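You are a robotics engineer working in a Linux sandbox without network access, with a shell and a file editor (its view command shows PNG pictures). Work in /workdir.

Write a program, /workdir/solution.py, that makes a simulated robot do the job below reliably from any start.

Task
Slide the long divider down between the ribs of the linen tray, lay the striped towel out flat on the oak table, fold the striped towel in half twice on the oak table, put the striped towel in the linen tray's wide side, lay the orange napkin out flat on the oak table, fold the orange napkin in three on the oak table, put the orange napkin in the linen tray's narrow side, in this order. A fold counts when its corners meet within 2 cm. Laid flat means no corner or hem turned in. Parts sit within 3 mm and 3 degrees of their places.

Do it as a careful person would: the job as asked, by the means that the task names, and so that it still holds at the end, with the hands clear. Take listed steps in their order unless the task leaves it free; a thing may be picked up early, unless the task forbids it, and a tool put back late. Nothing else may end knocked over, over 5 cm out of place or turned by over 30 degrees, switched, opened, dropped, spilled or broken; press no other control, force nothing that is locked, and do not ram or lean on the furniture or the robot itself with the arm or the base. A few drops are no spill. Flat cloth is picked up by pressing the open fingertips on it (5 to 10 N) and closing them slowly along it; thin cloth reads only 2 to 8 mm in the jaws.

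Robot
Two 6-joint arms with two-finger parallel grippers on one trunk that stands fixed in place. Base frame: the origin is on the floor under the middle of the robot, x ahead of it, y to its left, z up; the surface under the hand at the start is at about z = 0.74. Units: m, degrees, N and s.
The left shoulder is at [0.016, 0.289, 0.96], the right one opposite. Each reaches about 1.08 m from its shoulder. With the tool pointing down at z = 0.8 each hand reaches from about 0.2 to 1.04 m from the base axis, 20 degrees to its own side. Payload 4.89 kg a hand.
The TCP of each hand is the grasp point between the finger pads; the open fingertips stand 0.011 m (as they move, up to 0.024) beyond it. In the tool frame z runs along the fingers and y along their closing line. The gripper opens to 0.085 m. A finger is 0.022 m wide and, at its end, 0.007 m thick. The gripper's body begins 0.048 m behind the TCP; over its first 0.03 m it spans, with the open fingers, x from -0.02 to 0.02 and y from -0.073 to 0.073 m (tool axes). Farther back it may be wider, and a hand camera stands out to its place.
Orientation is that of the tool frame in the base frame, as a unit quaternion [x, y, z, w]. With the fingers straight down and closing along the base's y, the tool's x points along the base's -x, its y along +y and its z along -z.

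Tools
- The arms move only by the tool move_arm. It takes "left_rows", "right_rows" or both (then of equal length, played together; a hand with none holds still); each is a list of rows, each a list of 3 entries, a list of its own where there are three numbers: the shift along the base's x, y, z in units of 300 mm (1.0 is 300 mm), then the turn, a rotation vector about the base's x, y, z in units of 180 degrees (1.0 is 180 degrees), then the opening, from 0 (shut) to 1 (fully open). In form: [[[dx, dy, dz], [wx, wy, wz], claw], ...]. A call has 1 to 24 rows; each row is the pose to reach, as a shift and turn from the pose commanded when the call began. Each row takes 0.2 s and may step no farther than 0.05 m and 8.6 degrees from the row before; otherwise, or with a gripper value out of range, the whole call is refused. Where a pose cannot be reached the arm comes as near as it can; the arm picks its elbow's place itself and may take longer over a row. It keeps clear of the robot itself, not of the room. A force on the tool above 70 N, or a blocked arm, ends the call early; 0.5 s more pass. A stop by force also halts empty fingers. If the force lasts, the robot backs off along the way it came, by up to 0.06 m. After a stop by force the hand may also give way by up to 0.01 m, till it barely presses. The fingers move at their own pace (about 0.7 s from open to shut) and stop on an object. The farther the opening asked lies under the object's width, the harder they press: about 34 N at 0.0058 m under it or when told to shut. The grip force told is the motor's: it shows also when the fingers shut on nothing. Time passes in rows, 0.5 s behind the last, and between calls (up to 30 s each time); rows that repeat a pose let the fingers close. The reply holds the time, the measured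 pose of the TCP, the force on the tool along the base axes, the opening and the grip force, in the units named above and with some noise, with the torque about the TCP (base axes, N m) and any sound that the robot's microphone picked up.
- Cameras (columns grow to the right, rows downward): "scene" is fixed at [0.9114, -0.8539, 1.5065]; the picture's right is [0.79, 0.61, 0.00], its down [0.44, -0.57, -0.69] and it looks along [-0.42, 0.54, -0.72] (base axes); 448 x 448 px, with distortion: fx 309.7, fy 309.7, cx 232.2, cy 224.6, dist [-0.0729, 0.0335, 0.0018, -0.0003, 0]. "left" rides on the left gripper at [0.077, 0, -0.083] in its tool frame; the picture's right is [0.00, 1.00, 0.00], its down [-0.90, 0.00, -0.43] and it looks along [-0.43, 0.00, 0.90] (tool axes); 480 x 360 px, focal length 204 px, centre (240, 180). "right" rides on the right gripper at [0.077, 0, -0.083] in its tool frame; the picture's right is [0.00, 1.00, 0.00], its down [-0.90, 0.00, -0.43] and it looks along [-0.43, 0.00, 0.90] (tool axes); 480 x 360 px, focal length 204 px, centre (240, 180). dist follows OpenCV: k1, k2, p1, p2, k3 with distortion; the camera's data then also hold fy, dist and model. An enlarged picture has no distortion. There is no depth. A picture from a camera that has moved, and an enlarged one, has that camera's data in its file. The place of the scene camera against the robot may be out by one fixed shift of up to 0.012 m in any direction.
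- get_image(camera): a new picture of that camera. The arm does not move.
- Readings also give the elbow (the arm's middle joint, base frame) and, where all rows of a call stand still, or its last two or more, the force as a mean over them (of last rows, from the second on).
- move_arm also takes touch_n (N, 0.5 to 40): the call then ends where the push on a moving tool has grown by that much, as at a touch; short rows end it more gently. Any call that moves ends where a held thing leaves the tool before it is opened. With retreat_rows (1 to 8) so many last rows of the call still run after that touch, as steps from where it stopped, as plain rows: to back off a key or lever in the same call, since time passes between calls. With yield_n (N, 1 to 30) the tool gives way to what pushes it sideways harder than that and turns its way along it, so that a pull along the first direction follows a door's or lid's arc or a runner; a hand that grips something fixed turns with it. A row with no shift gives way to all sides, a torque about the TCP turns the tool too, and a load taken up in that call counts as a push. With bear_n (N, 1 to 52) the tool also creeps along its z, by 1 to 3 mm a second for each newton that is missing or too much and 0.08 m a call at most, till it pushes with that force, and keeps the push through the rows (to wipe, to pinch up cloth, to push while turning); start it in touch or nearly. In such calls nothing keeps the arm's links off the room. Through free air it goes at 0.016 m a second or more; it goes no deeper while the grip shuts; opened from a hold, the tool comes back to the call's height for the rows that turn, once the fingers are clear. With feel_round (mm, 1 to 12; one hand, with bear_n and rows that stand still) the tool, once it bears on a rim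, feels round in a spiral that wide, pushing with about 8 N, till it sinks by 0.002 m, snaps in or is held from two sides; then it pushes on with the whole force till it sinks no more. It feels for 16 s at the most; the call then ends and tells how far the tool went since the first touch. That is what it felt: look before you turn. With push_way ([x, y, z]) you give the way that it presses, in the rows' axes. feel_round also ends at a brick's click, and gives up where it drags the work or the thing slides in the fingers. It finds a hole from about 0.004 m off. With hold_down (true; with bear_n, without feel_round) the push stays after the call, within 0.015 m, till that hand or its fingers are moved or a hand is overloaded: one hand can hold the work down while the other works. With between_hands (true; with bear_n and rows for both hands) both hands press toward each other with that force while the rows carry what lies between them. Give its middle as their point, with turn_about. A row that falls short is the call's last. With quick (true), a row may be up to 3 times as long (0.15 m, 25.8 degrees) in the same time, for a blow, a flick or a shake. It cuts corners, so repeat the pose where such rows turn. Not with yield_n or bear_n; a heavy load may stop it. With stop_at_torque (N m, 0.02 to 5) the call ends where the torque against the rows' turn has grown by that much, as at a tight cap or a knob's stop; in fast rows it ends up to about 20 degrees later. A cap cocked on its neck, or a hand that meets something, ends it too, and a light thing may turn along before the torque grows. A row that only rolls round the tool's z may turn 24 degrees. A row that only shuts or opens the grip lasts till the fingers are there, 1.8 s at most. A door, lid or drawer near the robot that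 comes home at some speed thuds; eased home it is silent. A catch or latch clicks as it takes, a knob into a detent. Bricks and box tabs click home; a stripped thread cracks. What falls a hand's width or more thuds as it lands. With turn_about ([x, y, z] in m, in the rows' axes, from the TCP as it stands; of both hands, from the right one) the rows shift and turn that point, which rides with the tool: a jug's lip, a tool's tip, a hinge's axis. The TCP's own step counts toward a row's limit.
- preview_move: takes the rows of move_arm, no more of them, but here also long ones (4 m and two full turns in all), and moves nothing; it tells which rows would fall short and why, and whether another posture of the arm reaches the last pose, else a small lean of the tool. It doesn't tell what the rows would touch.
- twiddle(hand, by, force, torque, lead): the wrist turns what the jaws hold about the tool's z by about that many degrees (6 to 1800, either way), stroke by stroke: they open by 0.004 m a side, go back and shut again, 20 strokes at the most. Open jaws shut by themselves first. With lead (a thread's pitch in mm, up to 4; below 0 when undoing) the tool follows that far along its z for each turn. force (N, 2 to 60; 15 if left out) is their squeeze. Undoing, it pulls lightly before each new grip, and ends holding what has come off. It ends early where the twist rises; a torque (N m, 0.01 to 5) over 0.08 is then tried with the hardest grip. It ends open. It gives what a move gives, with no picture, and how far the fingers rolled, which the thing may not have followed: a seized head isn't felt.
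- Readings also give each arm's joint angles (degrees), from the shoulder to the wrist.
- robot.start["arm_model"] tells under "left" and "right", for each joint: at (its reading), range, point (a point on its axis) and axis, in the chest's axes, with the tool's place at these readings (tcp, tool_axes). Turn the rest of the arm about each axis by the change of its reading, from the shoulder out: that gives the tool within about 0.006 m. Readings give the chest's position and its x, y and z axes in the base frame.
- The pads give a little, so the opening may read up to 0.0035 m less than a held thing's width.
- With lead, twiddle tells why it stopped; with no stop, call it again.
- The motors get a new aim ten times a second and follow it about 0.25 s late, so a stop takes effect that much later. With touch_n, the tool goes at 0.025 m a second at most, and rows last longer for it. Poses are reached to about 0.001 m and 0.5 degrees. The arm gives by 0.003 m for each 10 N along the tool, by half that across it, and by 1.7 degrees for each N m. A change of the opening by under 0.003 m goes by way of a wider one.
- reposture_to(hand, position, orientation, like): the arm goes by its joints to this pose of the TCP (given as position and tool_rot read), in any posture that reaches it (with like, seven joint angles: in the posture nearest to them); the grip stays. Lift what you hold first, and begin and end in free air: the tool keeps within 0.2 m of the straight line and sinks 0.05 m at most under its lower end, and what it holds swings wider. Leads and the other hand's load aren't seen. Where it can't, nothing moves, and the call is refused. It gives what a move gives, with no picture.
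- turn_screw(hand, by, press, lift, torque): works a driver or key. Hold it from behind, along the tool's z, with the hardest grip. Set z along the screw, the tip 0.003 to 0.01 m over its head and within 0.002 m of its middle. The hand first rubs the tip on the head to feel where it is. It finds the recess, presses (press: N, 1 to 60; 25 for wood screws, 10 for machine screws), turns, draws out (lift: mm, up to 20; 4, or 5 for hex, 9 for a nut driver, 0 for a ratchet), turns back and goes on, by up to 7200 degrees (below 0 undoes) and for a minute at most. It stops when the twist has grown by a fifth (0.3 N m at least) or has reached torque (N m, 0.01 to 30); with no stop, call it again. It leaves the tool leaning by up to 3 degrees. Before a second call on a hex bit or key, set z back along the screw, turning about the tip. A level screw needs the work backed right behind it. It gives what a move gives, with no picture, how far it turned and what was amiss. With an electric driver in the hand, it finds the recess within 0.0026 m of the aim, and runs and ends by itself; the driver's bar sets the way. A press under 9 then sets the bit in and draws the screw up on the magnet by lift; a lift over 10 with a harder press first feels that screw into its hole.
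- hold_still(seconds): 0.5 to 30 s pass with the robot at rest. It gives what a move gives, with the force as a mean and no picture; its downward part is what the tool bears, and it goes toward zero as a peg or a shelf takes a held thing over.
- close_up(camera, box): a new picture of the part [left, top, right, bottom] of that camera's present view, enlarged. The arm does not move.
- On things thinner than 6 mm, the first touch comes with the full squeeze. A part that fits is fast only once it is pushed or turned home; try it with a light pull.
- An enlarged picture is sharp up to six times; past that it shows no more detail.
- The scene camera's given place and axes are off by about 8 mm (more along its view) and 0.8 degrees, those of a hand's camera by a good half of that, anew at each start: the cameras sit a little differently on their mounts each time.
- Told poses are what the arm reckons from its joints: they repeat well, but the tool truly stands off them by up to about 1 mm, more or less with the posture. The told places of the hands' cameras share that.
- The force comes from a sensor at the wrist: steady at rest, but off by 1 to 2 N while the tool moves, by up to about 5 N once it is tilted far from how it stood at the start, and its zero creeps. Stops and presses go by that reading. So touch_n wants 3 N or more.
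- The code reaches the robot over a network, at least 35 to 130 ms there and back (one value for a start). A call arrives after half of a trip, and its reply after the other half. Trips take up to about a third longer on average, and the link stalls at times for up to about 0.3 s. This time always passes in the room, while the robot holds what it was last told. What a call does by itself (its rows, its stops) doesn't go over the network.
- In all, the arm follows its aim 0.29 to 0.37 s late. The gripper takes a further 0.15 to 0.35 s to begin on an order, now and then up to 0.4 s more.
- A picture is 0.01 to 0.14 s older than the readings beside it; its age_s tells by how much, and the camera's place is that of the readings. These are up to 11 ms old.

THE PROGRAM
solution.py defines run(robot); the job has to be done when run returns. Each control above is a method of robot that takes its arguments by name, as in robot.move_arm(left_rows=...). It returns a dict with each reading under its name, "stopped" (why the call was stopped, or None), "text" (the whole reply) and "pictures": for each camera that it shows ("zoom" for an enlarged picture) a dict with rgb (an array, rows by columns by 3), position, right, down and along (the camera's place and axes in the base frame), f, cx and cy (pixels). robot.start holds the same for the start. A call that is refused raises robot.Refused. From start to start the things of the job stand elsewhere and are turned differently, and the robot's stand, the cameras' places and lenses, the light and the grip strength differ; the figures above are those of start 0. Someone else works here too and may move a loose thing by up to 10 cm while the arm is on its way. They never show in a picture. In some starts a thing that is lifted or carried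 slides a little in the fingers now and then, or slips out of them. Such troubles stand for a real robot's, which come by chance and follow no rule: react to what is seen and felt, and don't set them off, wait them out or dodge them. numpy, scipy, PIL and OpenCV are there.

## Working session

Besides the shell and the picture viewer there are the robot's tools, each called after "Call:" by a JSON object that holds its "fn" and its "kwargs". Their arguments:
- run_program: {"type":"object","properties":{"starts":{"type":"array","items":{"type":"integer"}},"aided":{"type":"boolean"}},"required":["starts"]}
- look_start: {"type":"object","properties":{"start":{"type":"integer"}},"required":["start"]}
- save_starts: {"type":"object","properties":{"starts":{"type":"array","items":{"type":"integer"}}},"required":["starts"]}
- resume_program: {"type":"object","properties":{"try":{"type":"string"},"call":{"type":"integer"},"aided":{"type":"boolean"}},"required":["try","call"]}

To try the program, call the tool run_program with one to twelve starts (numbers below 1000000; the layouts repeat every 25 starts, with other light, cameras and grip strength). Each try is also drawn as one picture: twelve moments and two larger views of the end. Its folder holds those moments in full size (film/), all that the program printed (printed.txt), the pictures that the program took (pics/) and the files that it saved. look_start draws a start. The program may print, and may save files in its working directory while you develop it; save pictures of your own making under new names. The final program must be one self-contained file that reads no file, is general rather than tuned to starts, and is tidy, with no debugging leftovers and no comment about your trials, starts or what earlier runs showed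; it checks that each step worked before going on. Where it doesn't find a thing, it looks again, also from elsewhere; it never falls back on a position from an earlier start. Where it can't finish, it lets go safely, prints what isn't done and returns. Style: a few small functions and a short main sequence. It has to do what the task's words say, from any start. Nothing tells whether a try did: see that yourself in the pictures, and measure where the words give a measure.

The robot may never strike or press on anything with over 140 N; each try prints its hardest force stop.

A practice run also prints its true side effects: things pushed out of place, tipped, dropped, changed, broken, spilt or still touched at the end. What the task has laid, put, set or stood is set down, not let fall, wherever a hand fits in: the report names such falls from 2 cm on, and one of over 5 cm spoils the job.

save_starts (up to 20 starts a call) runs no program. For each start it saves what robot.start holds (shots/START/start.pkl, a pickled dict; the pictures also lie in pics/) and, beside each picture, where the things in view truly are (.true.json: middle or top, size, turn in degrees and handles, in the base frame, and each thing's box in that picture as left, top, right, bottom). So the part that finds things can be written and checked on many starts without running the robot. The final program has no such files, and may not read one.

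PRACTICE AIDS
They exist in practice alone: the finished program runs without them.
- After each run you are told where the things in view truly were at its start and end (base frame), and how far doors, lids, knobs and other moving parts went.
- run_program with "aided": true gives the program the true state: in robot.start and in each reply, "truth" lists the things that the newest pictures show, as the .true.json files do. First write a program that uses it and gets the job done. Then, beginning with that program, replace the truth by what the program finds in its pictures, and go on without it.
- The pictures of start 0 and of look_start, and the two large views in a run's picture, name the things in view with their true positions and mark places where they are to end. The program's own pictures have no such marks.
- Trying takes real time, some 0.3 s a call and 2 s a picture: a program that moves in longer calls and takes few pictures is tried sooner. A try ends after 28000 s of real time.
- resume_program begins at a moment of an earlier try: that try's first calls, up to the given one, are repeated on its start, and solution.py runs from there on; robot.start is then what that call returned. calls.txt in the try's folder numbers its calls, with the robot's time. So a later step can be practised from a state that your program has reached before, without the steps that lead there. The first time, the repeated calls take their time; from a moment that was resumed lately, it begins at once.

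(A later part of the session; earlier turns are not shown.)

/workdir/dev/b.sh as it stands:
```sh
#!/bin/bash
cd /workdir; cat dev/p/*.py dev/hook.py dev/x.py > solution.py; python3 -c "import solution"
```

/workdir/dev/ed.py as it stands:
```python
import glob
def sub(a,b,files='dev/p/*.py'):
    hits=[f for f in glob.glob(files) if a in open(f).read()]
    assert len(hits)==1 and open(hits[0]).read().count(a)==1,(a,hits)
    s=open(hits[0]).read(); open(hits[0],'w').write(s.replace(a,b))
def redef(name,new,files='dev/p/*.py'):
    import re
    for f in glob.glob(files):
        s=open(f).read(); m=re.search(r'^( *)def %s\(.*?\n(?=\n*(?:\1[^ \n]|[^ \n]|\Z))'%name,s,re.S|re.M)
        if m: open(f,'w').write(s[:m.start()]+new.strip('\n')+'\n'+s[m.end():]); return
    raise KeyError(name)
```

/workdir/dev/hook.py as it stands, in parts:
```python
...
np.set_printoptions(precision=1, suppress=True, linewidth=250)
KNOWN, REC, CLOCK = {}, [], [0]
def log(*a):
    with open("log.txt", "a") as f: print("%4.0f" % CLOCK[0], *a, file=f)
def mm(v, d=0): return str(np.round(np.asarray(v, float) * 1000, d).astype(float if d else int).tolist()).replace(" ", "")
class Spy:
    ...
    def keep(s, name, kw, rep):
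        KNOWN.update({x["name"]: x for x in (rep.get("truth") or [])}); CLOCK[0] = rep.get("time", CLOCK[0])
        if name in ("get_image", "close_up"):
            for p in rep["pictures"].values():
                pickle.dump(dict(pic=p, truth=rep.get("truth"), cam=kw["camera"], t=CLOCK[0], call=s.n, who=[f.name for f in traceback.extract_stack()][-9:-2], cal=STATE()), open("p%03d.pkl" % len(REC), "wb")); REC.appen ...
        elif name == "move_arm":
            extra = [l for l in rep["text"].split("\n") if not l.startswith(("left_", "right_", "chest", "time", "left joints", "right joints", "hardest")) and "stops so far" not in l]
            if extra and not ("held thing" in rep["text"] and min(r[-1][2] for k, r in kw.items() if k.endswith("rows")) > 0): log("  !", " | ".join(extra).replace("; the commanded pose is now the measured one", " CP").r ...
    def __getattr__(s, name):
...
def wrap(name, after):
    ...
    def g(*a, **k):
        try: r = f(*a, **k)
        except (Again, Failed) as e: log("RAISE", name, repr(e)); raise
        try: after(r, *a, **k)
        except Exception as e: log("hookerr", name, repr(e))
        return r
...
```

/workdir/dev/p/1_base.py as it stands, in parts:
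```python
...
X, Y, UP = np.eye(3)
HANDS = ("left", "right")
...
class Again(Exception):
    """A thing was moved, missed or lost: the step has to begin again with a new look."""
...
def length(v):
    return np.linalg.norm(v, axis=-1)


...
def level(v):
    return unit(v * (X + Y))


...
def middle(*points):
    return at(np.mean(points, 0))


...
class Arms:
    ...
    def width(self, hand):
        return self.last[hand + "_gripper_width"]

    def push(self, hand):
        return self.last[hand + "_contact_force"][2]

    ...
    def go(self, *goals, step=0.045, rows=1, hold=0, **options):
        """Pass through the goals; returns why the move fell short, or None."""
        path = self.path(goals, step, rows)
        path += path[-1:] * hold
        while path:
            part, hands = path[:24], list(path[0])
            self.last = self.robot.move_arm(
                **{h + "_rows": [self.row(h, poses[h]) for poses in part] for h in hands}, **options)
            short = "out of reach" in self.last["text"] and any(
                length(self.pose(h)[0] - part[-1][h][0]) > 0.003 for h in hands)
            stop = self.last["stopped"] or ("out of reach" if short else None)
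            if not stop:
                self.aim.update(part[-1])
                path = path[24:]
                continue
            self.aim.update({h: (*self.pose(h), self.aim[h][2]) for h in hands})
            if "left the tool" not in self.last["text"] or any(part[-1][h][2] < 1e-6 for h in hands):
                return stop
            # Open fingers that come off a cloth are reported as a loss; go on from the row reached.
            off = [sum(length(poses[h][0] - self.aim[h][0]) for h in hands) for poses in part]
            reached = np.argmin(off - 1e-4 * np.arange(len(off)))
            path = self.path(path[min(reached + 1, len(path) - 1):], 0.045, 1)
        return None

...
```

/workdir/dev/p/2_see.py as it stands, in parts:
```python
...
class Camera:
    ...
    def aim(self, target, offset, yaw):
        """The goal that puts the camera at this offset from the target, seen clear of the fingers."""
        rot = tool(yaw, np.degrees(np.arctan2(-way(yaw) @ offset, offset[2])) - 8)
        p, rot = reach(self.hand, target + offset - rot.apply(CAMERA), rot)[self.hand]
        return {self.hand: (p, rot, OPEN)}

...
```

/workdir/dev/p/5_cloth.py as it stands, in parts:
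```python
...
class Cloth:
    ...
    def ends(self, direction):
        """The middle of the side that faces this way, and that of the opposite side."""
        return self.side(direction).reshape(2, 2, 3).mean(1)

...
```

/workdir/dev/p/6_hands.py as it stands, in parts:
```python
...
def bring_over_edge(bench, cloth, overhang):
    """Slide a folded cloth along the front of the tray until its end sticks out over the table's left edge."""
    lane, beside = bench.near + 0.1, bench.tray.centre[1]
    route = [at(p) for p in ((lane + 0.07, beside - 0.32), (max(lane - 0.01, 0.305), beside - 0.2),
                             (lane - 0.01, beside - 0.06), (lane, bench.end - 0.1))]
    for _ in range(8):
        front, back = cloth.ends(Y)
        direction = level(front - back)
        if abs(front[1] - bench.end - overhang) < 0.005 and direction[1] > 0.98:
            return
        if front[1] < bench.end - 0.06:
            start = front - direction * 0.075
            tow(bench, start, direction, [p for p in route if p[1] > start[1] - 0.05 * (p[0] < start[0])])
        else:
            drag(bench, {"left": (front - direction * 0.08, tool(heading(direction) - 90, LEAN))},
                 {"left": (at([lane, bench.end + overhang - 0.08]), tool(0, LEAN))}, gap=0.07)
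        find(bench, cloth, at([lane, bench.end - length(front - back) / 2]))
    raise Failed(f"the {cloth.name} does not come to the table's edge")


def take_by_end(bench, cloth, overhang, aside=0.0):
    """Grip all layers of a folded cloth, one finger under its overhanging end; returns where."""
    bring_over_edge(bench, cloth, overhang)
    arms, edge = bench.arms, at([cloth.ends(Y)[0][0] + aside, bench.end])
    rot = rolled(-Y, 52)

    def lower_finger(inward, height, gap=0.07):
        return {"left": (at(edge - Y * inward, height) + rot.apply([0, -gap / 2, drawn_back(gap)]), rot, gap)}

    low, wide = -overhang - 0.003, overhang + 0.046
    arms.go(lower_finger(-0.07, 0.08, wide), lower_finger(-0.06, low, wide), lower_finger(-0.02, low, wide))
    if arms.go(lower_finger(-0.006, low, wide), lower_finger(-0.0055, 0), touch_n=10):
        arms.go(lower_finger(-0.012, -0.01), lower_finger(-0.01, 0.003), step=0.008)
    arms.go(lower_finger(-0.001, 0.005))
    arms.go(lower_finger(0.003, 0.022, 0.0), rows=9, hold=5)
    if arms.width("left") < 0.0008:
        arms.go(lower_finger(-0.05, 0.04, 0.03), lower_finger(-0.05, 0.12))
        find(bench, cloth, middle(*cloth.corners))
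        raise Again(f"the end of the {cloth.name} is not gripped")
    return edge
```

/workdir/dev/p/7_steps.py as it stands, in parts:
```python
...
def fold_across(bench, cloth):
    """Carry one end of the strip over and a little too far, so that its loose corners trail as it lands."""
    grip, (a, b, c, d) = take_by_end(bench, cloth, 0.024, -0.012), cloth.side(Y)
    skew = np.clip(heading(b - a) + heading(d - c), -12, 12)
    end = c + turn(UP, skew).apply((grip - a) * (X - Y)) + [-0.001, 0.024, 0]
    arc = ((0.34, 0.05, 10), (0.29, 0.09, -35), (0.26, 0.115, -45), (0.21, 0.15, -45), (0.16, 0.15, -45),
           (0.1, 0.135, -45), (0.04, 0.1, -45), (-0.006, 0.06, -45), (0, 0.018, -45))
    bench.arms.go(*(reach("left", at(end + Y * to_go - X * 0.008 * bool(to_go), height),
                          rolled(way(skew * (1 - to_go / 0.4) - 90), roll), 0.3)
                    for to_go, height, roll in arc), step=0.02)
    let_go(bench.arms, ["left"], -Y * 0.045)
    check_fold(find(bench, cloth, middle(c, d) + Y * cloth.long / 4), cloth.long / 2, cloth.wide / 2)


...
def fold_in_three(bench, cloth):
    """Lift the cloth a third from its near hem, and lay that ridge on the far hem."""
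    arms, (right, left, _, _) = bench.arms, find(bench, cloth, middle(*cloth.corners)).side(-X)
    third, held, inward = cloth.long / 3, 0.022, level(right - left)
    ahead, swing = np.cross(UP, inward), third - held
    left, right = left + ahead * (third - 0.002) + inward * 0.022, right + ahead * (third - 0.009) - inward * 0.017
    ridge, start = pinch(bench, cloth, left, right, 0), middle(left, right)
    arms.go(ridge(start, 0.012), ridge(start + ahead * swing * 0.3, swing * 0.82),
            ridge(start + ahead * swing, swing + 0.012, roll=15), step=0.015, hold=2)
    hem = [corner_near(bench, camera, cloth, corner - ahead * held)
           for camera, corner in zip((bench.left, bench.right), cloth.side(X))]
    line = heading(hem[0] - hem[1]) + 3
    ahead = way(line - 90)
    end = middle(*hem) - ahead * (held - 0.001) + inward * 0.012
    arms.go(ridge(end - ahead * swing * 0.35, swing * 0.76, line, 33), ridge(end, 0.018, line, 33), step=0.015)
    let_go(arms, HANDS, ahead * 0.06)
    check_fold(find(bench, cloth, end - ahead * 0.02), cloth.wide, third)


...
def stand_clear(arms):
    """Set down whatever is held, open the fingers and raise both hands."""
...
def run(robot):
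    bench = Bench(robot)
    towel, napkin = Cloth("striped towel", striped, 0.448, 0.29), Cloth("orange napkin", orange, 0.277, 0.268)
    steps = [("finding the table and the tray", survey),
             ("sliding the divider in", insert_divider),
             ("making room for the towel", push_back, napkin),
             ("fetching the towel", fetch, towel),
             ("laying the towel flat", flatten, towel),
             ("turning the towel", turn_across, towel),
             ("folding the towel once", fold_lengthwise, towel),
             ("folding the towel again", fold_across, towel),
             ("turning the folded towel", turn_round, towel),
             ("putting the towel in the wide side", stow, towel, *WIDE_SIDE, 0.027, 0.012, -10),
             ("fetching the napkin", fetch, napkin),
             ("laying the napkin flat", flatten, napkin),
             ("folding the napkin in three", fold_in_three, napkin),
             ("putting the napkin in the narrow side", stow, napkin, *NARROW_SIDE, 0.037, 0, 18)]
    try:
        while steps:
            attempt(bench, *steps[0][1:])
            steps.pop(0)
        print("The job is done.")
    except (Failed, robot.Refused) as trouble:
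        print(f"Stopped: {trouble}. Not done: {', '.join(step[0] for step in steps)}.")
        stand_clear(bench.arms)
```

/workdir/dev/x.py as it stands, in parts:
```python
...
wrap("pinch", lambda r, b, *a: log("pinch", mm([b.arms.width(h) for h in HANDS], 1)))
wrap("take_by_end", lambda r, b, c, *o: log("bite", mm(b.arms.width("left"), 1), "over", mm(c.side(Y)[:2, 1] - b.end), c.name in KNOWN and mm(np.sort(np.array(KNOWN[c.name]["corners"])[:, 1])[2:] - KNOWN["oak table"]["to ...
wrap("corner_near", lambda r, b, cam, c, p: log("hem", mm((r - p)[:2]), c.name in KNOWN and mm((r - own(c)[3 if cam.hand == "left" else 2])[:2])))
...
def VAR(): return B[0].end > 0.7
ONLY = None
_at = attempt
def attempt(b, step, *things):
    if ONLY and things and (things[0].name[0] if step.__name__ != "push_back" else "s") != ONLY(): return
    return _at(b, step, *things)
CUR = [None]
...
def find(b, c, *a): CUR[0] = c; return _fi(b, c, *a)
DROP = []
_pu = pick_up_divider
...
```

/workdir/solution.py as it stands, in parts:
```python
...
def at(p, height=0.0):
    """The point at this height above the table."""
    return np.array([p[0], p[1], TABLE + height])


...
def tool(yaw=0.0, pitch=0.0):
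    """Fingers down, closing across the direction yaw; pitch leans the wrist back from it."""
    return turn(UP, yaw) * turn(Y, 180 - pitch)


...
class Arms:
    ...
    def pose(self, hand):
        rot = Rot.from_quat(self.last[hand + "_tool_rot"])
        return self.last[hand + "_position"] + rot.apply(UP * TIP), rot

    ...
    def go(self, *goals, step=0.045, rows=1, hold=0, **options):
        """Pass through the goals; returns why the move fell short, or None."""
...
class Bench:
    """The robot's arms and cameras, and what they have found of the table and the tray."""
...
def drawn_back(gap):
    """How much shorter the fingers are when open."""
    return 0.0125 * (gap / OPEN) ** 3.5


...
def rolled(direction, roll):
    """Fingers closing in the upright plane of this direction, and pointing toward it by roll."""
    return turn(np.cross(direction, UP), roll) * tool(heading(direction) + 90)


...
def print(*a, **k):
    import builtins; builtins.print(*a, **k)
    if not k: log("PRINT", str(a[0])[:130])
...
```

```bash
cd /workdir && cat > /tmp/probe.py <<'E'

def run(robot):
    b = Bench(robot); arms = b.arms
    T = [x for x in robot.start["truth"] if x["name"] == "oak table"][0]["top"]
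    edge = at([T[0] - 0.39 + 0.1, T[1] + 0.6]); rot = rolled(-Y, 52)
    def lf(inward, height, gap=0.08):
        return {"left": (at(edge - Y * inward, height) + rot.apply([0, -gap / 2, drawn_back(gap)]), rot, gap)}
    arms.go({"left": (at(edge, 0.25), tool())}, lf(-0.06, 0.08), lf(-0.05, -0.005))
    for h in (-0.005, -0.012, -0.02, -0.025, -0.028, -0.031, -0.034, -0.037, -0.04):
        arms.go(lf(-0.02, h), hold=2)
        s = arms.go(lf(0.012, h), step=0.0014, touch_n=4)
        p = arms.pose("left")[0] - rot.apply([0, -0.04, drawn_back(0.08)]) - edge
        print(h, s and s[:30], np.round(p * 1000, 1), arms.last["left_contact_force"])
        arms.go(lf(-0.02, h))
    arms.go(lf(-0.06, -0.04), lf(-0.06, 0.1))
E
cat dev/p/*.py /tmp/probe.py > solution.py; for d in runs/062_start*; do echo $d $(grep -B1 -E "bite|passed its" $d/log.txt | grep -E "changed by|bite" | cut -c1-30 | tr '\n' '|'); done
```

```text
runs/062_start26 312 ! stopped in row 2 (lef| 318 bite 2.7 over [23,21] [19| 424 bite 4.4 over [29,25] [18| 621 ! stopped in row 2 (lef| 627 bite 2.7 over [39,35] [21|
runs/062_start27 309 ! stopped in row 2 (lef| 316 bite 2.9 over [25,21] [18| 428 ! stopped in row 2 (lef| 435 bite 4.3 over [31,21] [17| 639 ! stopped in row 2 (lef| 646 bite 2.3 over [45,35] [23|
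runs/062_start28 323 ! stopped in row 2 (lef| 328 bite 2.4 over [25,21] [19| 428 ! stopped in row 2 (lef| 435 bite 4.0 over [31,17] [11| 614 ! stopped in row 2 (lef| 620 bite 2.4 over [41,37] [23|
runs/062_start29 312 ! stopped in row 2 (lef| 318 bite 2.7 over [23,21] [19| 426 ! stopped in row 2 (lef| 432 bite 4.3 over [29,23] [16| 723 ! stopped in row 2 (lef| 730 bite 2.4 over [43,27] [13|
runs/062_start31 299 ! stopped in row 2 (lef| 306 bite 2.9 over [23,23] [17| 406 ! stopped in row 2 (lef| 412 bite 4.5 over [31,23] [18| 613 ! stopped in row 2 (lef| 619 bite 63.4 over [35,39] [3|
runs/062_start33 293 ! stopped in row 2 (lef| 299 bite 3.0 over [25,23] [20| 399 ! stopped in row 2 (lef| 405 bite 4.1 over [29,19] [8,| 591 ! stopped in row 2 (lef| 598 bite 2.2 over [37,31] [26|
runs/062_start35 383 ! stopped in row 2 (lef| 388 bite 2.4 over [23,21] [20| 497 bite 4.4 over [27,19] [21|
runs/062_start37 280 ! stopped in row 2 (lef| 286 bite 2.4 over [21,25] [17| 386 ! stopped in row 2 (lef| 392 bite 4.0 over [31,29] [18| 585 ! stopped in row 2 (lef| 589 bite 47.2 over [37,47] [4|
runs/062_start38 344 ! stopped in row 2 (lef| 350 bite 2.3 over [23,17] [18| 451 ! stopped in row 2 (lef| 458 bite 4.4 over [31,19] [6,| 644 ! stopped in row 2 (lef| 650 bite 2.3 over [37,35] [20|
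runs/062_start40 294 ! stopped in row 2 (lef| 300 bite 2.5 over [21,21] [17| 395 ! stopped in row 2 (lef| 399 bite 42.0 over [29,21] [2|
runs/062_start44 338 ! stopped in row 2 (lef| 344 bite 2.3 over [25,23] [18| 445 ! stopped in row 2 (lef| 450 bite 4.0 over [29,27] [18| 698 ! stopped in row 2 (lef| 704 bite 2.3 over [35,35] [18|
runs/062_start46 471 ! stopped in row 2 (lef| 477 bite 2.9 over [25,25] [24| 583 ! stopped in row 2 (lef| 589 bite 4.3 over [27,27] [16| 784 ! stopped in row 2 (lef| 790 bite 2.3 over [41,33] [21|
```

Call:
{"fn": "run_program", "kwargs": {"starts": [1], "aided": true}}

```text
start 1: the program ran to its end; ended at 57 s after 29 calls; force stops 0; side effects: none; picture: runs/063_start1/film.png
truly, at the start (base frame, m): linen tray middle [0.653, 0.242, 0.762], turned -90.0 degrees; long divider middle [0.711, 0.519, 0.777], turned 11.0 degrees; striped towel middle [0.779, -0.384, 0.745], its own corners [[0.71, -0.237, 0.741], [0.686, -0.52, 0.741], [0.887, -0.532, 0.741], [0.881, -0.245, 0.741]], 48% lying open; oak table top [0.63, 0.07, 0.74], turned -90.0 degrees; linen tray's wide side top [0.653, 0.313, 0.745], turned -90.0 degrees; orange napkin middle [0.841, -0.095, 0.744], its own corners [[0.729, -0.174, 0.741], [0.974, -0.082, 0.741], [0.927, 0.037, 0.741], [0.696, -0.088, 0.741]], 53% lying open; linen tray's narrow side top [0.653, 0.141, 0.745], turned -90.0 degrees; divider stand middle [0.711, 0.519, 0.755], turned 11.0 degrees
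truly, at the end (base frame, m): linen tray middle [0.653, 0.242, 0.762], turned -90.0 degrees; long divider middle [0.711, 0.519, 0.777], turned 11.0 degrees; striped towel middle [0.779, -0.384, 0.745], its own corners [[0.71, -0.237, 0.741], [0.686, -0.52, 0.741], [0.887, -0.532, 0.741], [0.881, -0.245, 0.741]], 48% lying open; oak table top [0.63, 0.07, 0.74], turned -90.0 degrees; linen tray's wide side top [0.653, 0.313, 0.745], turned -90.0 degrees; orange napkin middle [0.841, -0.095, 0.744], its own corners [[0.729, -0.174, 0.741], [0.974, -0.082, 0.741], [0.927, 0.037, 0.741], [0.696, -0.088, 0.741]], 53% lying open; linen tray's narrow side top [0.653, 0.141, 0.745], turned -90.0 degrees; divider stand middle [0.711, 0.519, 0.755], turned 11.0 degrees
-0.005 stopped in row 12 (left hand): [ 0.2  7.6 -5. ] [-0.9, 2.0, 0.3]
-0.012 stopped in row 12 (left hand): [ -0.3   7.3 -12.2] [-0.5, 0.7, 0.2]
-0.02 stopped in row 13 (left hand): [  0.2   7.7 -19.7] [-1.3, 1.2, 1.0]
-0.025 stopped in row 12 (left hand): [ -0.3   7.6 -24.9] [-1.1, 1.9, 0.7]
-0.028 stopped in row 12 (left hand): [  0.3   7.6 -28.2] [-0.8, 1.3, -0.4]
-0.031 stopped in row 13 (left hand): [ -0.2   5.5 -31.1] [-0.7, 2.1, 0.5]
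-0.034 stopped in row 16 (left hand): [ -0.3   1.5 -34. ] [-1.2, 1.6, -0.1]
-0.037 stopped in row 20 (left hand): [  0.3  -2.9 -37. ] [-0.6, 1.2, 0.7]
-0.04 stopped in row 22 (left hand): [ -0.   -6.2 -40. ] [-0.9, 1.1, 0.3]
```

```bash
cd /workdir && cat dev/pq.py; python3 dev/pq.py 'runs/06*' 2>&1 | tail -60; sed -n '/flatten 1.0/,$p' runs/062_start29/log.txt | tail -32 | cut -c1-170
```

```text
import glob,re,sys
out={'l':[],'i':[]}
for d in sorted(glob.glob(f'runs/{sys.argv[1]}_start*')):
    try: L=open(d+'/log.txt').read().split('\n')
    except: continue
    C=[float(l.split()[1]) for l in open(d+'/calls.txt') if 'move_arm' in l]
    for i,l in enumerate(L):
        if re.match(r' *\d+ pinch',l):
            t=int(l.split()[0]); k=min(range(len(C)),key=lambda k:abs(C[k]-t))
            r=next((x for x in L[i:] if 'DONE fold' in x),None)
            if r: out[r.split()[2][5]].append((round(C[k-1]-C[k-2],1),d[5:].replace('_start','/'),l.split()[2],r.split()[3].split('out')[0].split('in')[0]))
for k in out:
    print(k); print(' | '.join(' '.join(map(str,x)) for x in sorted(out[k])))
l

i

 486 see 95 fetch o [138,-9] sides [255,161,273,115] own [130,262,80,253] open 0.5 top 18 err [3,1,9,4]
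 486 DONE fetch 
 501 see 96 pull_out o [212,-1] sides [270,234,270,232] own [207,264,197,265] open 0.86 top 13 err [7,2,5,2]
 528 see 97 pull_in o [98,-10] sides [272,228,270,226] own [233,257,233,273] open 0.87 top 6 err [13,6,1,6]
 543 see 98 pull_out o [185,3] sides [274,264,278,272] own [270,266,278,272] open 1.0 top 8 err [4,4,4,8]
 543 DONE flatten 1.0
 545 see 99 fold_in_three o [185,3] sides [274,264,280,272] own [270,266,278,272] open 1.0 top 8 err [4,4,5,8]
 580 RAISE pinch Again('the orange napkin is not pinched well')
 580 PRINT Trying again: the orange napkin is not pinched well.
 592 see 102 fold_in_three o [183,9] sides [272,256,270,276] own [254,274,273,272] open 0.98 top 16 err [5,5,3,6]
 616   ! stopped in row 2 (left hand): the held thing left the tool CP
 636 RAISE pinch Again('the orange napkin is not pinched well')
 636 PRINT Trying again: the orange napkin is not pinched well.
 647 see 105 fold_in_three o [182,8] sides [272,262,272,276] own [259,272,275,270] open 0.99 top 10 err [3,2,4,6]
 667 pinch [1.9,1.9]
 670 hem [19,-29] [5,-3]
 670 hem [-17,-23] [5,2]
 683 see 110 fold_in_three o [253,-32] sides [282,79,285,108] own [81,271,108,272] open 0.39 top 20 err [9,7,2,9]
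 683 DONE fold_in_three H[78,105]lat[15,17]in[4,1,0,4]
 686 fit T 116 4 2 [749.7,238.3] -0.90 0.63
 708 see 116 bring_over_edge o [103,644] sides [277,80,282,108] own [81,271,107,272] open 0.39 top 20 err [7,1,10,5]
 718 see 117 bring_over_edge o [102,711] sides [276,83,282,106] own [82,272,107,271] open 0.39 top 20 err [7,4,3,5]
 723   ! stopped in row 2 (left hand): the force on the tool changed by as much as was asked; the commanded pose now lies on the row's line, as far along as the tool got
 725   ! stopped in row 6 (left hand): the force on the tool passed its limit at 96 N (the readings are from after the stop) CP
 726   ! stopped in row 1 (left hand): the force on the tool passed its limit at 79 N (the readings are from after the stop) CP
 730 bite 2.4 over [43,27] [13,30]
 730 PEEK grip stow 118 H[73,104]lat[15,18]
 742 PEEK over stow 119 D[76,91]
 749 PEEK held stow 120 H[74,88]lat[4,18]
 758 see 121 stow o [414,276] sides [284,87,302,88] own [86,271,93,280] open 0.39 top 29 err [1,7,9,4]
 758 DONE stow H[83,88]lat[8,17]in[6,3,-3,-1] x[-136,150]y[-49,39]top29
 758 PRINT The job is done.
```

```bash
cd /workdir && python3 dev/pq.py '0[56]?' 2>&1 | tail -2 | tr '|' '\n' | awk '{print $3,$2,$4}' | sort | tr '\n' '|' | cut -c1-5000; echo; python3 dev/pq.py '06?' | sed -n 2p
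```

```text
  |index string out|
Traceback (most recent call last):
  File "/workdir/dev/pq.py", line 11, in <module>
    if r: out[r.split()[2][5]].append((round(C[k-1]-C[k-2],1),d[5:].replace('_start','/'),l.split()[2],r.split()[3].split('out')[0].split('in')[0]))
              ~~~~~~~~~~~~^^^
IndexError: string index out of range
```

```bash
cd /workdir && for d in runs/05[5-9]_start* runs/06[0-2]_start*; do grep -E " pinch \[|DONE fold_in_three|not pinched well\." $d/log.txt | grep -B1 -E "fold_in_three|napkin is not" | awk -v d=${d##*/} '{printf "%s ", ($2=="pinch")?$3:($2=="PRINT")?"RETRY":$4} END{if(NR)print d}'; done | sed 's/in\[[^]]*\]//' | sort | head -80; echo; grep -h " pinch \[" runs/06[0-2]_start*/log.txt | awk '{print $3}' | tr '\n' ' '
```

```text
[1.9,1.9] H[85,92]lat[4,7] 062_start33
[1.9,1.9] H[86,98]lat[10,11] 062_start28
[1.9,1.9] H[91,93]lat[2,7] 062_start31
[1.9,1.9] H[94,103]lat[0,6] 055_start31
[1.9,1.9] H[94,99]lat[6,8] 055_start32
[1.9,1.9] H[96,110]lat[6,14] 055_start28
[2.0,2.0] H[100,102]lat[4,13] 055_start44
[2.0,2.0] H[57,103]lat[6,22] 055_start26
[2.0,2.0] H[78,97]lat[5,11] 062_start46
[2.0,2.0] H[84,91]lat[-1,8] 062_start37
[2.0,2.0] H[90,96]lat[4,11] 062_start27
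[2.0,2.0] H[93,103]lat[2,10] 055_start37
[2.0,2.0] H[97,97]lat[-4,5] 055_start34
[2.0,2.0] H[98,80]lat[-3,2] 062_start35
[2.0,2.0] H[98,94]lat[-5,3] 062_start44
[2.0,2.4] H[76,95]lat[0,5] 062_start26
[2.1,2.1] H[86,92]lat[4,7] 062_start38
[2.1,2.1] H[89,103]lat[1,6] 055_start45
[2.1,2.1] H[93,90]lat[-1,5] 055_start38
[2.1,2.1] H[97,108]lat[10,16] 055_start40
[2.4,2.4] RETRY RETRY [1.9,1.9] H[78,105]lat[15,17] 062_start29

[2.0,2.0] [1.9,2.6] [1.9,1.9] [2.0,2.0] [2.4,2.4] [2.0,2.4] [2.3,2.3] [2.0,2.0] [2.4,2.4] [1.9,1.9] [2.4,2.4] [1.9,1.9] [2.6,2.6] [1.9,1.9] [2.2,2.2] [1.9,1.9] [2.4,2.4] [2.0,2.0] [2.4,2.4] [2.0,2.0] [2.3,2.3] [2.1,2.1] [2.5,2.5] [2.3,2.3] [2.0,2.0] [2.3,2.3] [2.0,2.0] grep: runs/056_start31/log.txt: No such file or directory
grep: runs/057_start31/log.txt: No such file or directory
grep: runs/058_start44/log.txt: No such file or directory
grep: runs/059_start26/log.txt: No such file or directory
```

```bash
cd /workdir && awk '$2>543 && $2<668' runs/062_start29/calls.txt | awk '{printf "%s:%s%s ", $1,$2, ($4=="move_arm")?"":"("$4")"}'; echo; grep -l "held thing left" runs/0[3-6]*/log.txt | while read f; do grep -H -B1 -A1 "held thing left" $f | cut -c1-140; echo; done | head -120
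```

```text
315:543.4 316:543.6(get_image) 317:545.2 318:545.4(get_image) 319:548.4 320:548.5(get_image) 321:548.8(get_image) 322:550.0 323:552.0 324:553.2 325:554.2 326:562.6 327:564.4 328:578.8 329:580.1 330:582.3 331:583.7 332:585.2 333:586.6 334:589.1 335:591.5 336:591.6(get_image) 337:594.7 338:594.8(get_image) 339:595.0(get_image) 340:596.2 341:598.2 342:599.4 343:600.4 344:614.8 345:616.5 346:635.0 347:636.4 348:637.9 349:639.3 350:641.1 351:642.5 352:645.0 353:647.4 354:647.5(get_image) 355:650.5 356:650.7(get_image) 357:650.9(get_image) 358:652.1 359:654.1 360:655.3 361:656.3 362:664.8 363:666.6 
runs/036_start2/log.txt:   ! 164.9 stopped in row 1 (left hand): the held thing left the tool; the commanded pose is now the measured one
runs/036_start2/log.txt:   ! 181.2 stopped in row 2 (left hand): the held thing left the tool; the commanded pose is now the measured one
runs/036_start2/log.txt-> E[-5,-8,-7,0,-6,-2]

runs/037_start2/log.txt:   ! 160.8 stopped in row 2 (left hand): the held thing left the tool; the commanded pose is now the measured one
runs/037_start2/log.txt-> E[-8,-8,-7,2,-6,-1]

runs/038_start0/log.txt-## towed t 14.6 open 0.71 top 0.761 sides [239,256,287,287] own [[330,-290,741],[306,-545,741],[593,-539,741],[566,-
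runs/038_start0/log.txt:   ! 24.5 stopped in row 2 (right hand): the held thing left the tool; the commanded pose is now the measured one
runs/038_start0/log.txt-## comb t 36.5 open 0.57 top 0.761 sides [173,270,193,292] own [[246,-275,741],[241,-545,741],[434,-549,741],[418,-2
runs/038_start0/log.txt-## flat t 50.1 open 0.63 top 0.763 sides [264,291,239,289] own [[467,-268,741],[495,-558,741],[734,-553,741],[731,-2
runs/038_start0/log.txt:   ! 61.0 stopped in row 2 (right hand): the held thing left the tool; the commanded pose is now the measured one
runs/038_start0/log.txt:   ! 70.9 stopped in row 2 (right hand): the held thing left the tool; the commanded pose is now the measured one
runs/038_start0/log.txt-## comb t 75.1 open 0.55 top 0.76 sides [183,292,187,289] own [[254,-264,741],[248,-556,741],[435,-568,741],[436,-27

runs/038_start1/log.txt-## towed t 13.2 open 0.7 top 0.758 sides [240,275,279,286] own [[313,-216,741],[328,-491,741],[605,-460,741],[550,-1
runs/038_start1/log.txt:   ! 29.8 stopped in row 2 (right hand): the held thing left the tool; the commanded pose is now the measured one
runs/038_start1/log.txt-## comb t 33.8 open 0.56 top 0.762 sides [202,291,217,289] own [[245,-203,742],[247,-494,741],[464,-490,741],[447,-2
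runs/038_start1/log.txt-## flat t 45.9 open 0.59 top 0.758 sides [230,295,223,289] own [[491,-194,741],[505,-489,741],[728,-492,741],[721,-2
runs/038_start1/log.txt:   ! 55.0 stopped in row 2 (right hand): the held thing left the tool; the commanded pose is now the measured one
runs/038_start1/log.txt:   ! 64.5 stopped in row 2 (right hand): the held thing left the tool; the commanded pose is now the measured one
runs/038_start1/log.txt-## comb t 69.2 open 0.73 top 0.76 sides [258,293,281,291] own [[295,-192,741],[282,-485,741],[563,-494,741],[553,-20

runs/038_start11/log.txt-## towed t 13.8 open 0.71 top 0.758 sides [250,281,276,285] own [[299,-115,741],[328,-394,741],[602,-362,741],[547,
runs/038_start11/log.txt:   ! 24.8 stopped in row 2 (right hand): the held thing left the tool; the commanded pose is now the measured one
runs/038_start11/log.txt-## comb t 37.4 open 0.54 top 0.761 sides [155,291,160,292] own [[260,-105,741],[272,-396,741],[432,-397,741],[415,-
runs/038_start11/log.txt-## flat t 53.5 open 0.67 top 0.758 sides [282,290,254,291] own [[451,-107,741],[476,-396,741],[730,-399,741],[733,-
runs/038_start11/log.txt:   ! 74.1 stopped in row 2 (right hand): the held thing left the tool; the commanded pose is now the measured one
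runs/038_start11/log.txt-## comb t 79.2 open 0.53 top 0.759 sides [171,292,168,289] own [[275,-100,741],[271,-392,741],[438,-413,741],[444,-

runs/038_start13/log.txt-## flat t 53.1 open 0.59 top 0.758 sides [230,295,223,288] own [[490,-244,741],[501,-539,741],[724,-547,741],[720,-
runs/038_start13/log.txt:   ! 63.6 stopped in row 2 (right hand): the held thing left the tool; the commanded pose is now the measured one
runs/038_start13/log.txt-## comb t 76.3 open 0.73 top 0.764 sides [269,294,264,289] own [[288,-246,741],[294,-540,741],[558,-548,741],[557,-

runs/038_start16/log.txt-## towed t 13.0 open 0.7 top 0.763 sides [244,265,271,286] own [[317,-230,746],[333,-494,741],[603,-473,741],[558,-
runs/038_start16/log.txt:   ! 22.7 stopped in row 2 (right hand): the held thing left the tool; the commanded pose is now the measured one
runs/038_start16/log.txt:   ! 33.0 stopped in row 2 (right hand): the held thing left the tool; the commanded pose is now the measured one
runs/038_start16/log.txt-## comb t 37.3 open 0.58 top 0.761 sides [177,277,187,293] own [[237,-213,741],[237,-490,741],[424,-493,741],[414,-
runs/038_start16/log.txt-## flat t 52.2 open 0.66 top 0.759 sides [261,295,232,292] own [[465,-211,741],[498,-504,741],[730,-498,741],[726,-
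runs/038_start16/log.txt:   ! 64.2 stopped in row 2 (right hand): the held thing left the tool; the commanded pose is now the measured one
runs/038_start16/log.txt:   ! 73.9 stopped in row 8 (right hand): the held thing left the tool; the commanded pose is now the measured one
runs/038_start16/log.txt:   ! 76.1 stopped in row 2 (right hand): the held thing left the tool; the commanded pose is now the measured one
runs/038_start16/log.txt-## comb t 81.2 open 0.54 top 0.76 sides [181,290,167,291] own [[251,-208,741],[263,-498,741],[429,-514,741],[431,-2

runs/038_start2/log.txt-## towed t 14.6 open 0.7 top 0.761 sides [259,269,286,287] own [[298,-71,741],[320,-339,741],[605,-317,741],[554,-35
runs/038_start2/log.txt:   ! 25.2 stopped in row 2 (right hand): the held thing left the tool; the commanded pose is now the measured one
runs/038_start2/log.txt:   ! 34.4 stopped in row 2 (right hand): the held thing left the tool; the commanded pose is now the measured one
runs/038_start2/log.txt-## comb t 38.5 open 0.55 top 0.761 sides [248,285,260,287] own [[214,-76,653],[223,-359,689],[476,-330,741],[444,-45
runs/038_start2/log.txt-## flat t 54.9 open 0.67 top 0.757 sides [318,296,299,277] own [[412,-53,745],[427,-349,741],[726,-344,741],[730,-67
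runs/038_start2/log.txt:   ! 72.3 stopped in row 2 (right hand): the held thing left the tool; the commanded pose is now the measured one
runs/038_start2/log.txt-## comb t 77.3 open 0.83 top 0.769 sides [377,278,373,288] own [[220,-52,744],[220,-330,741],[592,-355,741],[597,-67
--
runs/038_start2/log.txt-   ! 192.0 stopped in row 2 (left hand): the force on the tool passed its limit at 70 N (the readings are from after
runs/038_start2/log.txt:   ! 196.8 stopped in row 2 (left hand): the held thing left the tool; the commanded pose is now the measured one
runs/038_start2/log.txt-> o[-713,-722,-711,-716]
--
runs/038_start2/log.txt-> |
runs/038_start2/log.txt:   ! 242.3 stopped in row 3 (right hand): the held thing left the tool; the commanded pose is now the measured one
runs/038_start2/log.txt-## ntowed t 249.6 open 0.68 top 0.792 sides [123,224,189,265] own [[454,49,755],[439,-174,741],[627,-153,741],[563,1
runs/038_start2/log.txt-## npulled t 258.5 open 0.75 top 0.785 sides [151,232,191,265] own [[469,56,745],[433,-173,741],[624,-176,741],[616,
runs/038_start2/log.txt:   ! 276.1 stopped in row 2 (right hand): the held thing left the tool; the commanded pose is now the measured one
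runs/038_start2/log.txt-## comb t 280.2 open 0.65 top 0.767 sides [198,253,233,207] own [[232,59,638],[228,-189,690],[450,-141,741],[401,60,
runs/038_start2/log.txt-## flat t 291.9 open 0.89 top 0.762 sides [276,276,281,207] own [[386,112,741],[377,-164,741],[658,-159,741],[654,48
runs/038_start2/log.txt:   ! 302.5 stopped in row 2 (right hand): the held thing left the tool; the commanded pose is now the measured one
runs/038_start2/log.txt-## comb t 314.1 open 0.97 top 0.752 sides [267,257,278,266] own [[215,100,728],[220,-157,741],[498,-170,741],[482,96
--
runs/038_start2/log.txt-   ! 379.7 stopped in row 3 (left hand): the force on the tool passed its limit at 92 N (the readings are from after
runs/038_start2/log.txt:   ! 380.9 stopped in row 1 (left hand): the held thing left the tool; the commanded pose is now the measured one
runs/038_start2/log.txt-> o[-677,-951,-974,-707]

runs/038_start23/log.txt-## towed t 13.2 open 0.72 top 0.76 sides [255,269,275,285] own [[300,-123,741],[326,-391,741],[600,-364,741],[552,-
runs/038_start23/log.txt:   ! 24.2 stopped in row 2 (right hand): the held thing left the tool; the commanded pose is now the measured one
runs/038_start23/log.txt:   ! 34.0 stopped in row 2 (right hand): the held thing left the tool; the commanded pose is now the measured one
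runs/038_start23/log.txt-## comb t 38.2 open 0.54 top 0.761 sides [157,290,167,291] own [[265,-100,741],[263,-390,741],[430,-398,741],[422,-
--
runs/038_start23/log.txt-## flat t 48.5 open 0.54 top 0.76 sides [158,291,161,291] own [[301,-93,741],[289,-384,741],[449,-401,741],[458,-11
runs/038_start23/log.txt:   ! 59.7 stopped in row 2 (right hand): the held thing left the tool; the commanded pose is now the measured one
runs/038_start23/log.txt:   ! 69.3 stopped in row 2 (right hand): the held thing left the tool; the commanded pose is now the measured one
runs/038_start23/log.txt-## comb t 73.5 open 0.58 top 0.756 sides [165,291,180,294] own [[258,-95,741],[243,-386,741],[422,-401,741],[423,-1

runs/038_start3/log.txt-## towed t 14.7 open 0.71 top 0.758 sides [253,281,276,285] own [[299,-165,741],[329,-444,741],[603,-411,741],[550,-
runs/038_start3/log.txt:   ! 33.5 stopped in row 2 (right hand): the held thing left the tool; the commanded pose is now the measured one
runs/038_start3/log.txt-## comb t 37.9 open 0.55 top 0.76 sides [246,285,249,288] own [[217,-160,666],[220,-445,682],[462,-448,741],[451,-16
--
runs/038_start3/log.txt-   ! 172.0 stopped in row 2 (left hand): the force on the tool passed its limit at 70 N (the readings are from after
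runs/038_start3/log.txt:   ! 180.9 stopped in row 7 (left hand): the held thing left the tool; the commanded pose is now the measured one
runs/038_start3/log.txt-   ! 195.0 stopped in row 19 (left hand): the force on the tool passed its limit at 70 N (the readings are from afte
runs/038_start3/log.txt-   ! 196.6 stopped in row 3 (left hand): the force on the tool passed its limit at 78 N (the readings are from after
runs/038_start3/log.txt:   ! 201.5 stopped in row 3 (left hand): the held thing left the tool; the commanded pose is now the measured one
runs/038_start3/log.txt-> o[-713,-721,-709,-720]
--
runs/038_start3/log.txt-> |
runs/038_start3/log.txt:   ! 253.1 stopped in row 2 (right hand): the held thing left the tool; the commanded pose is now the measured one
runs/038_start3/log.txt-## ntowed t 257.5 open 0.42 top 0.772 sides [71,239,99,250] own [[424,-45,747],[416,-284,741],[515,-284,741],[494,-3
runs/038_start3/log.txt-## npulled t 267.8 open 0.78 top 0.777 sides [167,252,208,250] own [[454,-37,750],[413,-285,741],[621,-287,741],[621
runs/038_start3/log.txt:   ! 278.4 stopped in row 2 (right hand): the held thing left the tool; the commanded pose is now the measured one
runs/038_start3/log.txt:   ! 288.9 stopped in row 2 (right hand): the held thing left the tool; the commanded pose is now the measured one
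runs/038_start3/log.txt-## comb t 293.3 open 0.71 top 0.764 sides [196,257,240,233] own [[232,-43,656],[220,-297,691],[453,-269,741],[409,-4
runs/038_start3/log.txt-## flat t 304.7 open 0.94 top 0.763 sides [277,273,280,232] own [[384,-1,741],[377,-274,741],[657,-280,742],[657,-48
runs/038_start3/log.txt:   ! 315.9 stopped in row 2 (right hand): the held thing left the tool; the commanded pose is now the measured one
runs/038_start3/log.txt:   ! 324.9 stopped in row 2 (right hand): the held thing left the tool; the commanded pose is now the measured one
runs/038_start3/log.txt-## comb t 329.3 open 0.99 top 0.75 sides [272,259,278,271] own [[218,-8,741],[220,-267,741],[497,-286,741],[490,-15,

runs/038_start4/log.txt-## towed t 16.0 open 0.7 top 0.761 sides [255,266,292,288] own [[399,-228,741],[385,-494,741],[677,-493,741],[653,-2
runs/038_start4/log.txt:   ! 25.5 stopped in row 2 (right hand): the held thing left the tool; the commanded pose is now the measured one
runs/038_start4/log.txt-## comb t 38.6 open 0.55 top 0.763 sides [244,281,254,288] own [[316,-232,654],[326,-511,687],[573,-488,741],[542,-2
runs/038_start4/log.txt-## flat t 50.7 open 0.69 top 0.759 sides [305,293,300,288] own [[506,-209,744],[518,-502,741],[818,-503,741],[811,-2
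runs/038_start4/log.txt:   ! 70.4 stopped in row 2 (right hand): the held thing left the tool; the commanded pose is now the measured one
runs/038_start4/log.txt-## comb t 74.7 open 0.81 top 0.767 sides [373,271,376,289] own [[314,-218,742],[317,-489,741],[693,-503,741],[687,-2
--
runs/038_start4/log.txt-   ! 171.0 stopped in row 3 (left hand): the force on the tool passed its limit at 78 N (the readings are from after
runs/038_start4/log.txt:   ! 171.8 stopped in row 2 (left hand): the held thing left the tool; the commanded pose is now the measured one
runs/038_start4/log.txt:   ! 175.0 stopped in row 3 (left hand): the held thing left the tool; the commanded pose is now the measured one
runs/038_start4/log.txt-   ! 189.1 stopped in row 19 (left hand): the force on the tool passed its limit at 70 N (the readings are from afte
--
runs/038_start4/log.txt-> |
runs/038_start4/log.txt:   ! 245.7 stopped in row 2 (right hand): the held thing left the tool; the commanded pose is now the measured one
runs/038_start4/log.txt-## ntowed t 249.7 open 0.47 top 0.782 sides [63,243,111,261] own [[481,-97,741],[434,-335,741],[543,-354,741],[544,-

runs/038_start5/log.txt-## towed t 13.8 open 0.71 top 0.758 sides [251,277,278,285] own [[301,-165,741],[324,-441,741],[601,-414,741],[550,-
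```

```bash
cd /workdir && python3 - <<'E'
exec(open('dev/ed.py').read())
sub('''            if "left the tool" not in self.last["text"] or any(part[-1][h][2] < 1e-6 for h in hands):
                return stop
            # Open fingers that come off a cloth are reported as a loss; go on from the row reached.
''','''            if "left the tool" not in stop or any(part[-1][h][2] < 1e-6 and not self.holds(h) for h in hands):
                return stop
            # Fingers that merely come off a cloth are reported as a loss too; go on from the row reached.
''')
sub('''    def push(self, hand):''','''    def holds(self, hand):
        return self.aim[hand][2] < 1e-6 and self.width(hand) > 0.0008

    def push(self, hand):''')
redef('take_by_end','''
def take_by_end(bench, cloth, overhang, aside=0.0):
    """Grip all layers of a folded cloth, one finger under its overhanging end; returns where."""
    bring_over_edge(bench, cloth, overhang)
    arms, edge = bench.arms, at([cloth.ends(Y)[0][0] + aside, bench.end])
    rot = rolled(-Y, 52)

    def lower_finger(out, height, gap=0.074):
        return {"left": (at(edge + Y * out, height) + rot.apply([0, -gap / 2, drawn_back(gap)]), rot, gap)}

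    arms.go(lower_finger(0.07, 0.08), lower_finger(0.06, -0.028), lower_finger(0.022, -0.028))
    arms.go(lower_finger(0.004, -0.028), step=0.0015, touch_n=5)   # feel for the table's edge
    beside = arms.aim["left"][0] + Y * 0.002
    arms.go({"left": (beside,)}, {"left": (beside + UP * 0.031,)}, lower_finger(0.001, 0.0065), step=0.008)
    arms.go(lower_finger(-0.003, 0.022, 0.0), rows=9, hold=5)
    if not arms.holds("left"):
        arms.go(lower_finger(0.05, 0.04, 0.03), lower_finger(0.05, 0.12))
        find(bench, cloth, middle(*cloth.corners))
        raise Again(f"the end of the {cloth.name} is not gripped")
    return edge
''')
sub('''    for _ in range(8):
        front, back = cloth.ends(Y)
        direction = level(front - back)
''','''    long = 0
    for _ in range(8):
        front, back = cloth.ends(Y)
        direction, long = level(front - back), max(long - 0.002, length(front - back))
        front = back + direction * long   # an end that droops over the edge looks shorter than it is
''')
sub("bench.end - length(front - back) / 2","bench.end - long / 2")
sub("[-0.001, 0.024, 0]","[-0.003, 0.0285, 0]")
sub("+ inward * 0.012\n","+ inward * 0.008\n")
sub("0.037, 0, 18","0.034, 0, 18")
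s=open('dev/x.py').read().replace("ONLY = None","ONLY = lambda: 'o'").replace("DROP = []","DROP = [1]")
s=s.replace("    return _at(b, step, *things)","""    if DROP and step.__name__ == "insert_divider":
        try: return _at(b, step, *things)
        except Failed as e: log("PRINT divider failed", e); return stand_clear(b.arms)
    return _at(b, step, *things)""")
open('dev/x.py','w').write(s)
s=open('dev/hook.py').read().replace('log("RAISE", name, repr(e))','log("RAISE", name, repr(e), W[-3:])').replace("KNOWN, REC, CLOCK = {}, [], [0]","KNOWN, REC, CLOCK, W = {}, [], [0], []").replace('''        elif name == "move_arm":
''','''        elif name == "move_arm":
            W.append(mm([rep[h + "_gripper_width"] for h in HANDS], 1))
''')
open('dev/hook.py','w').write(s)
E
bash dev/b.sh
```

```text
(no output)
```

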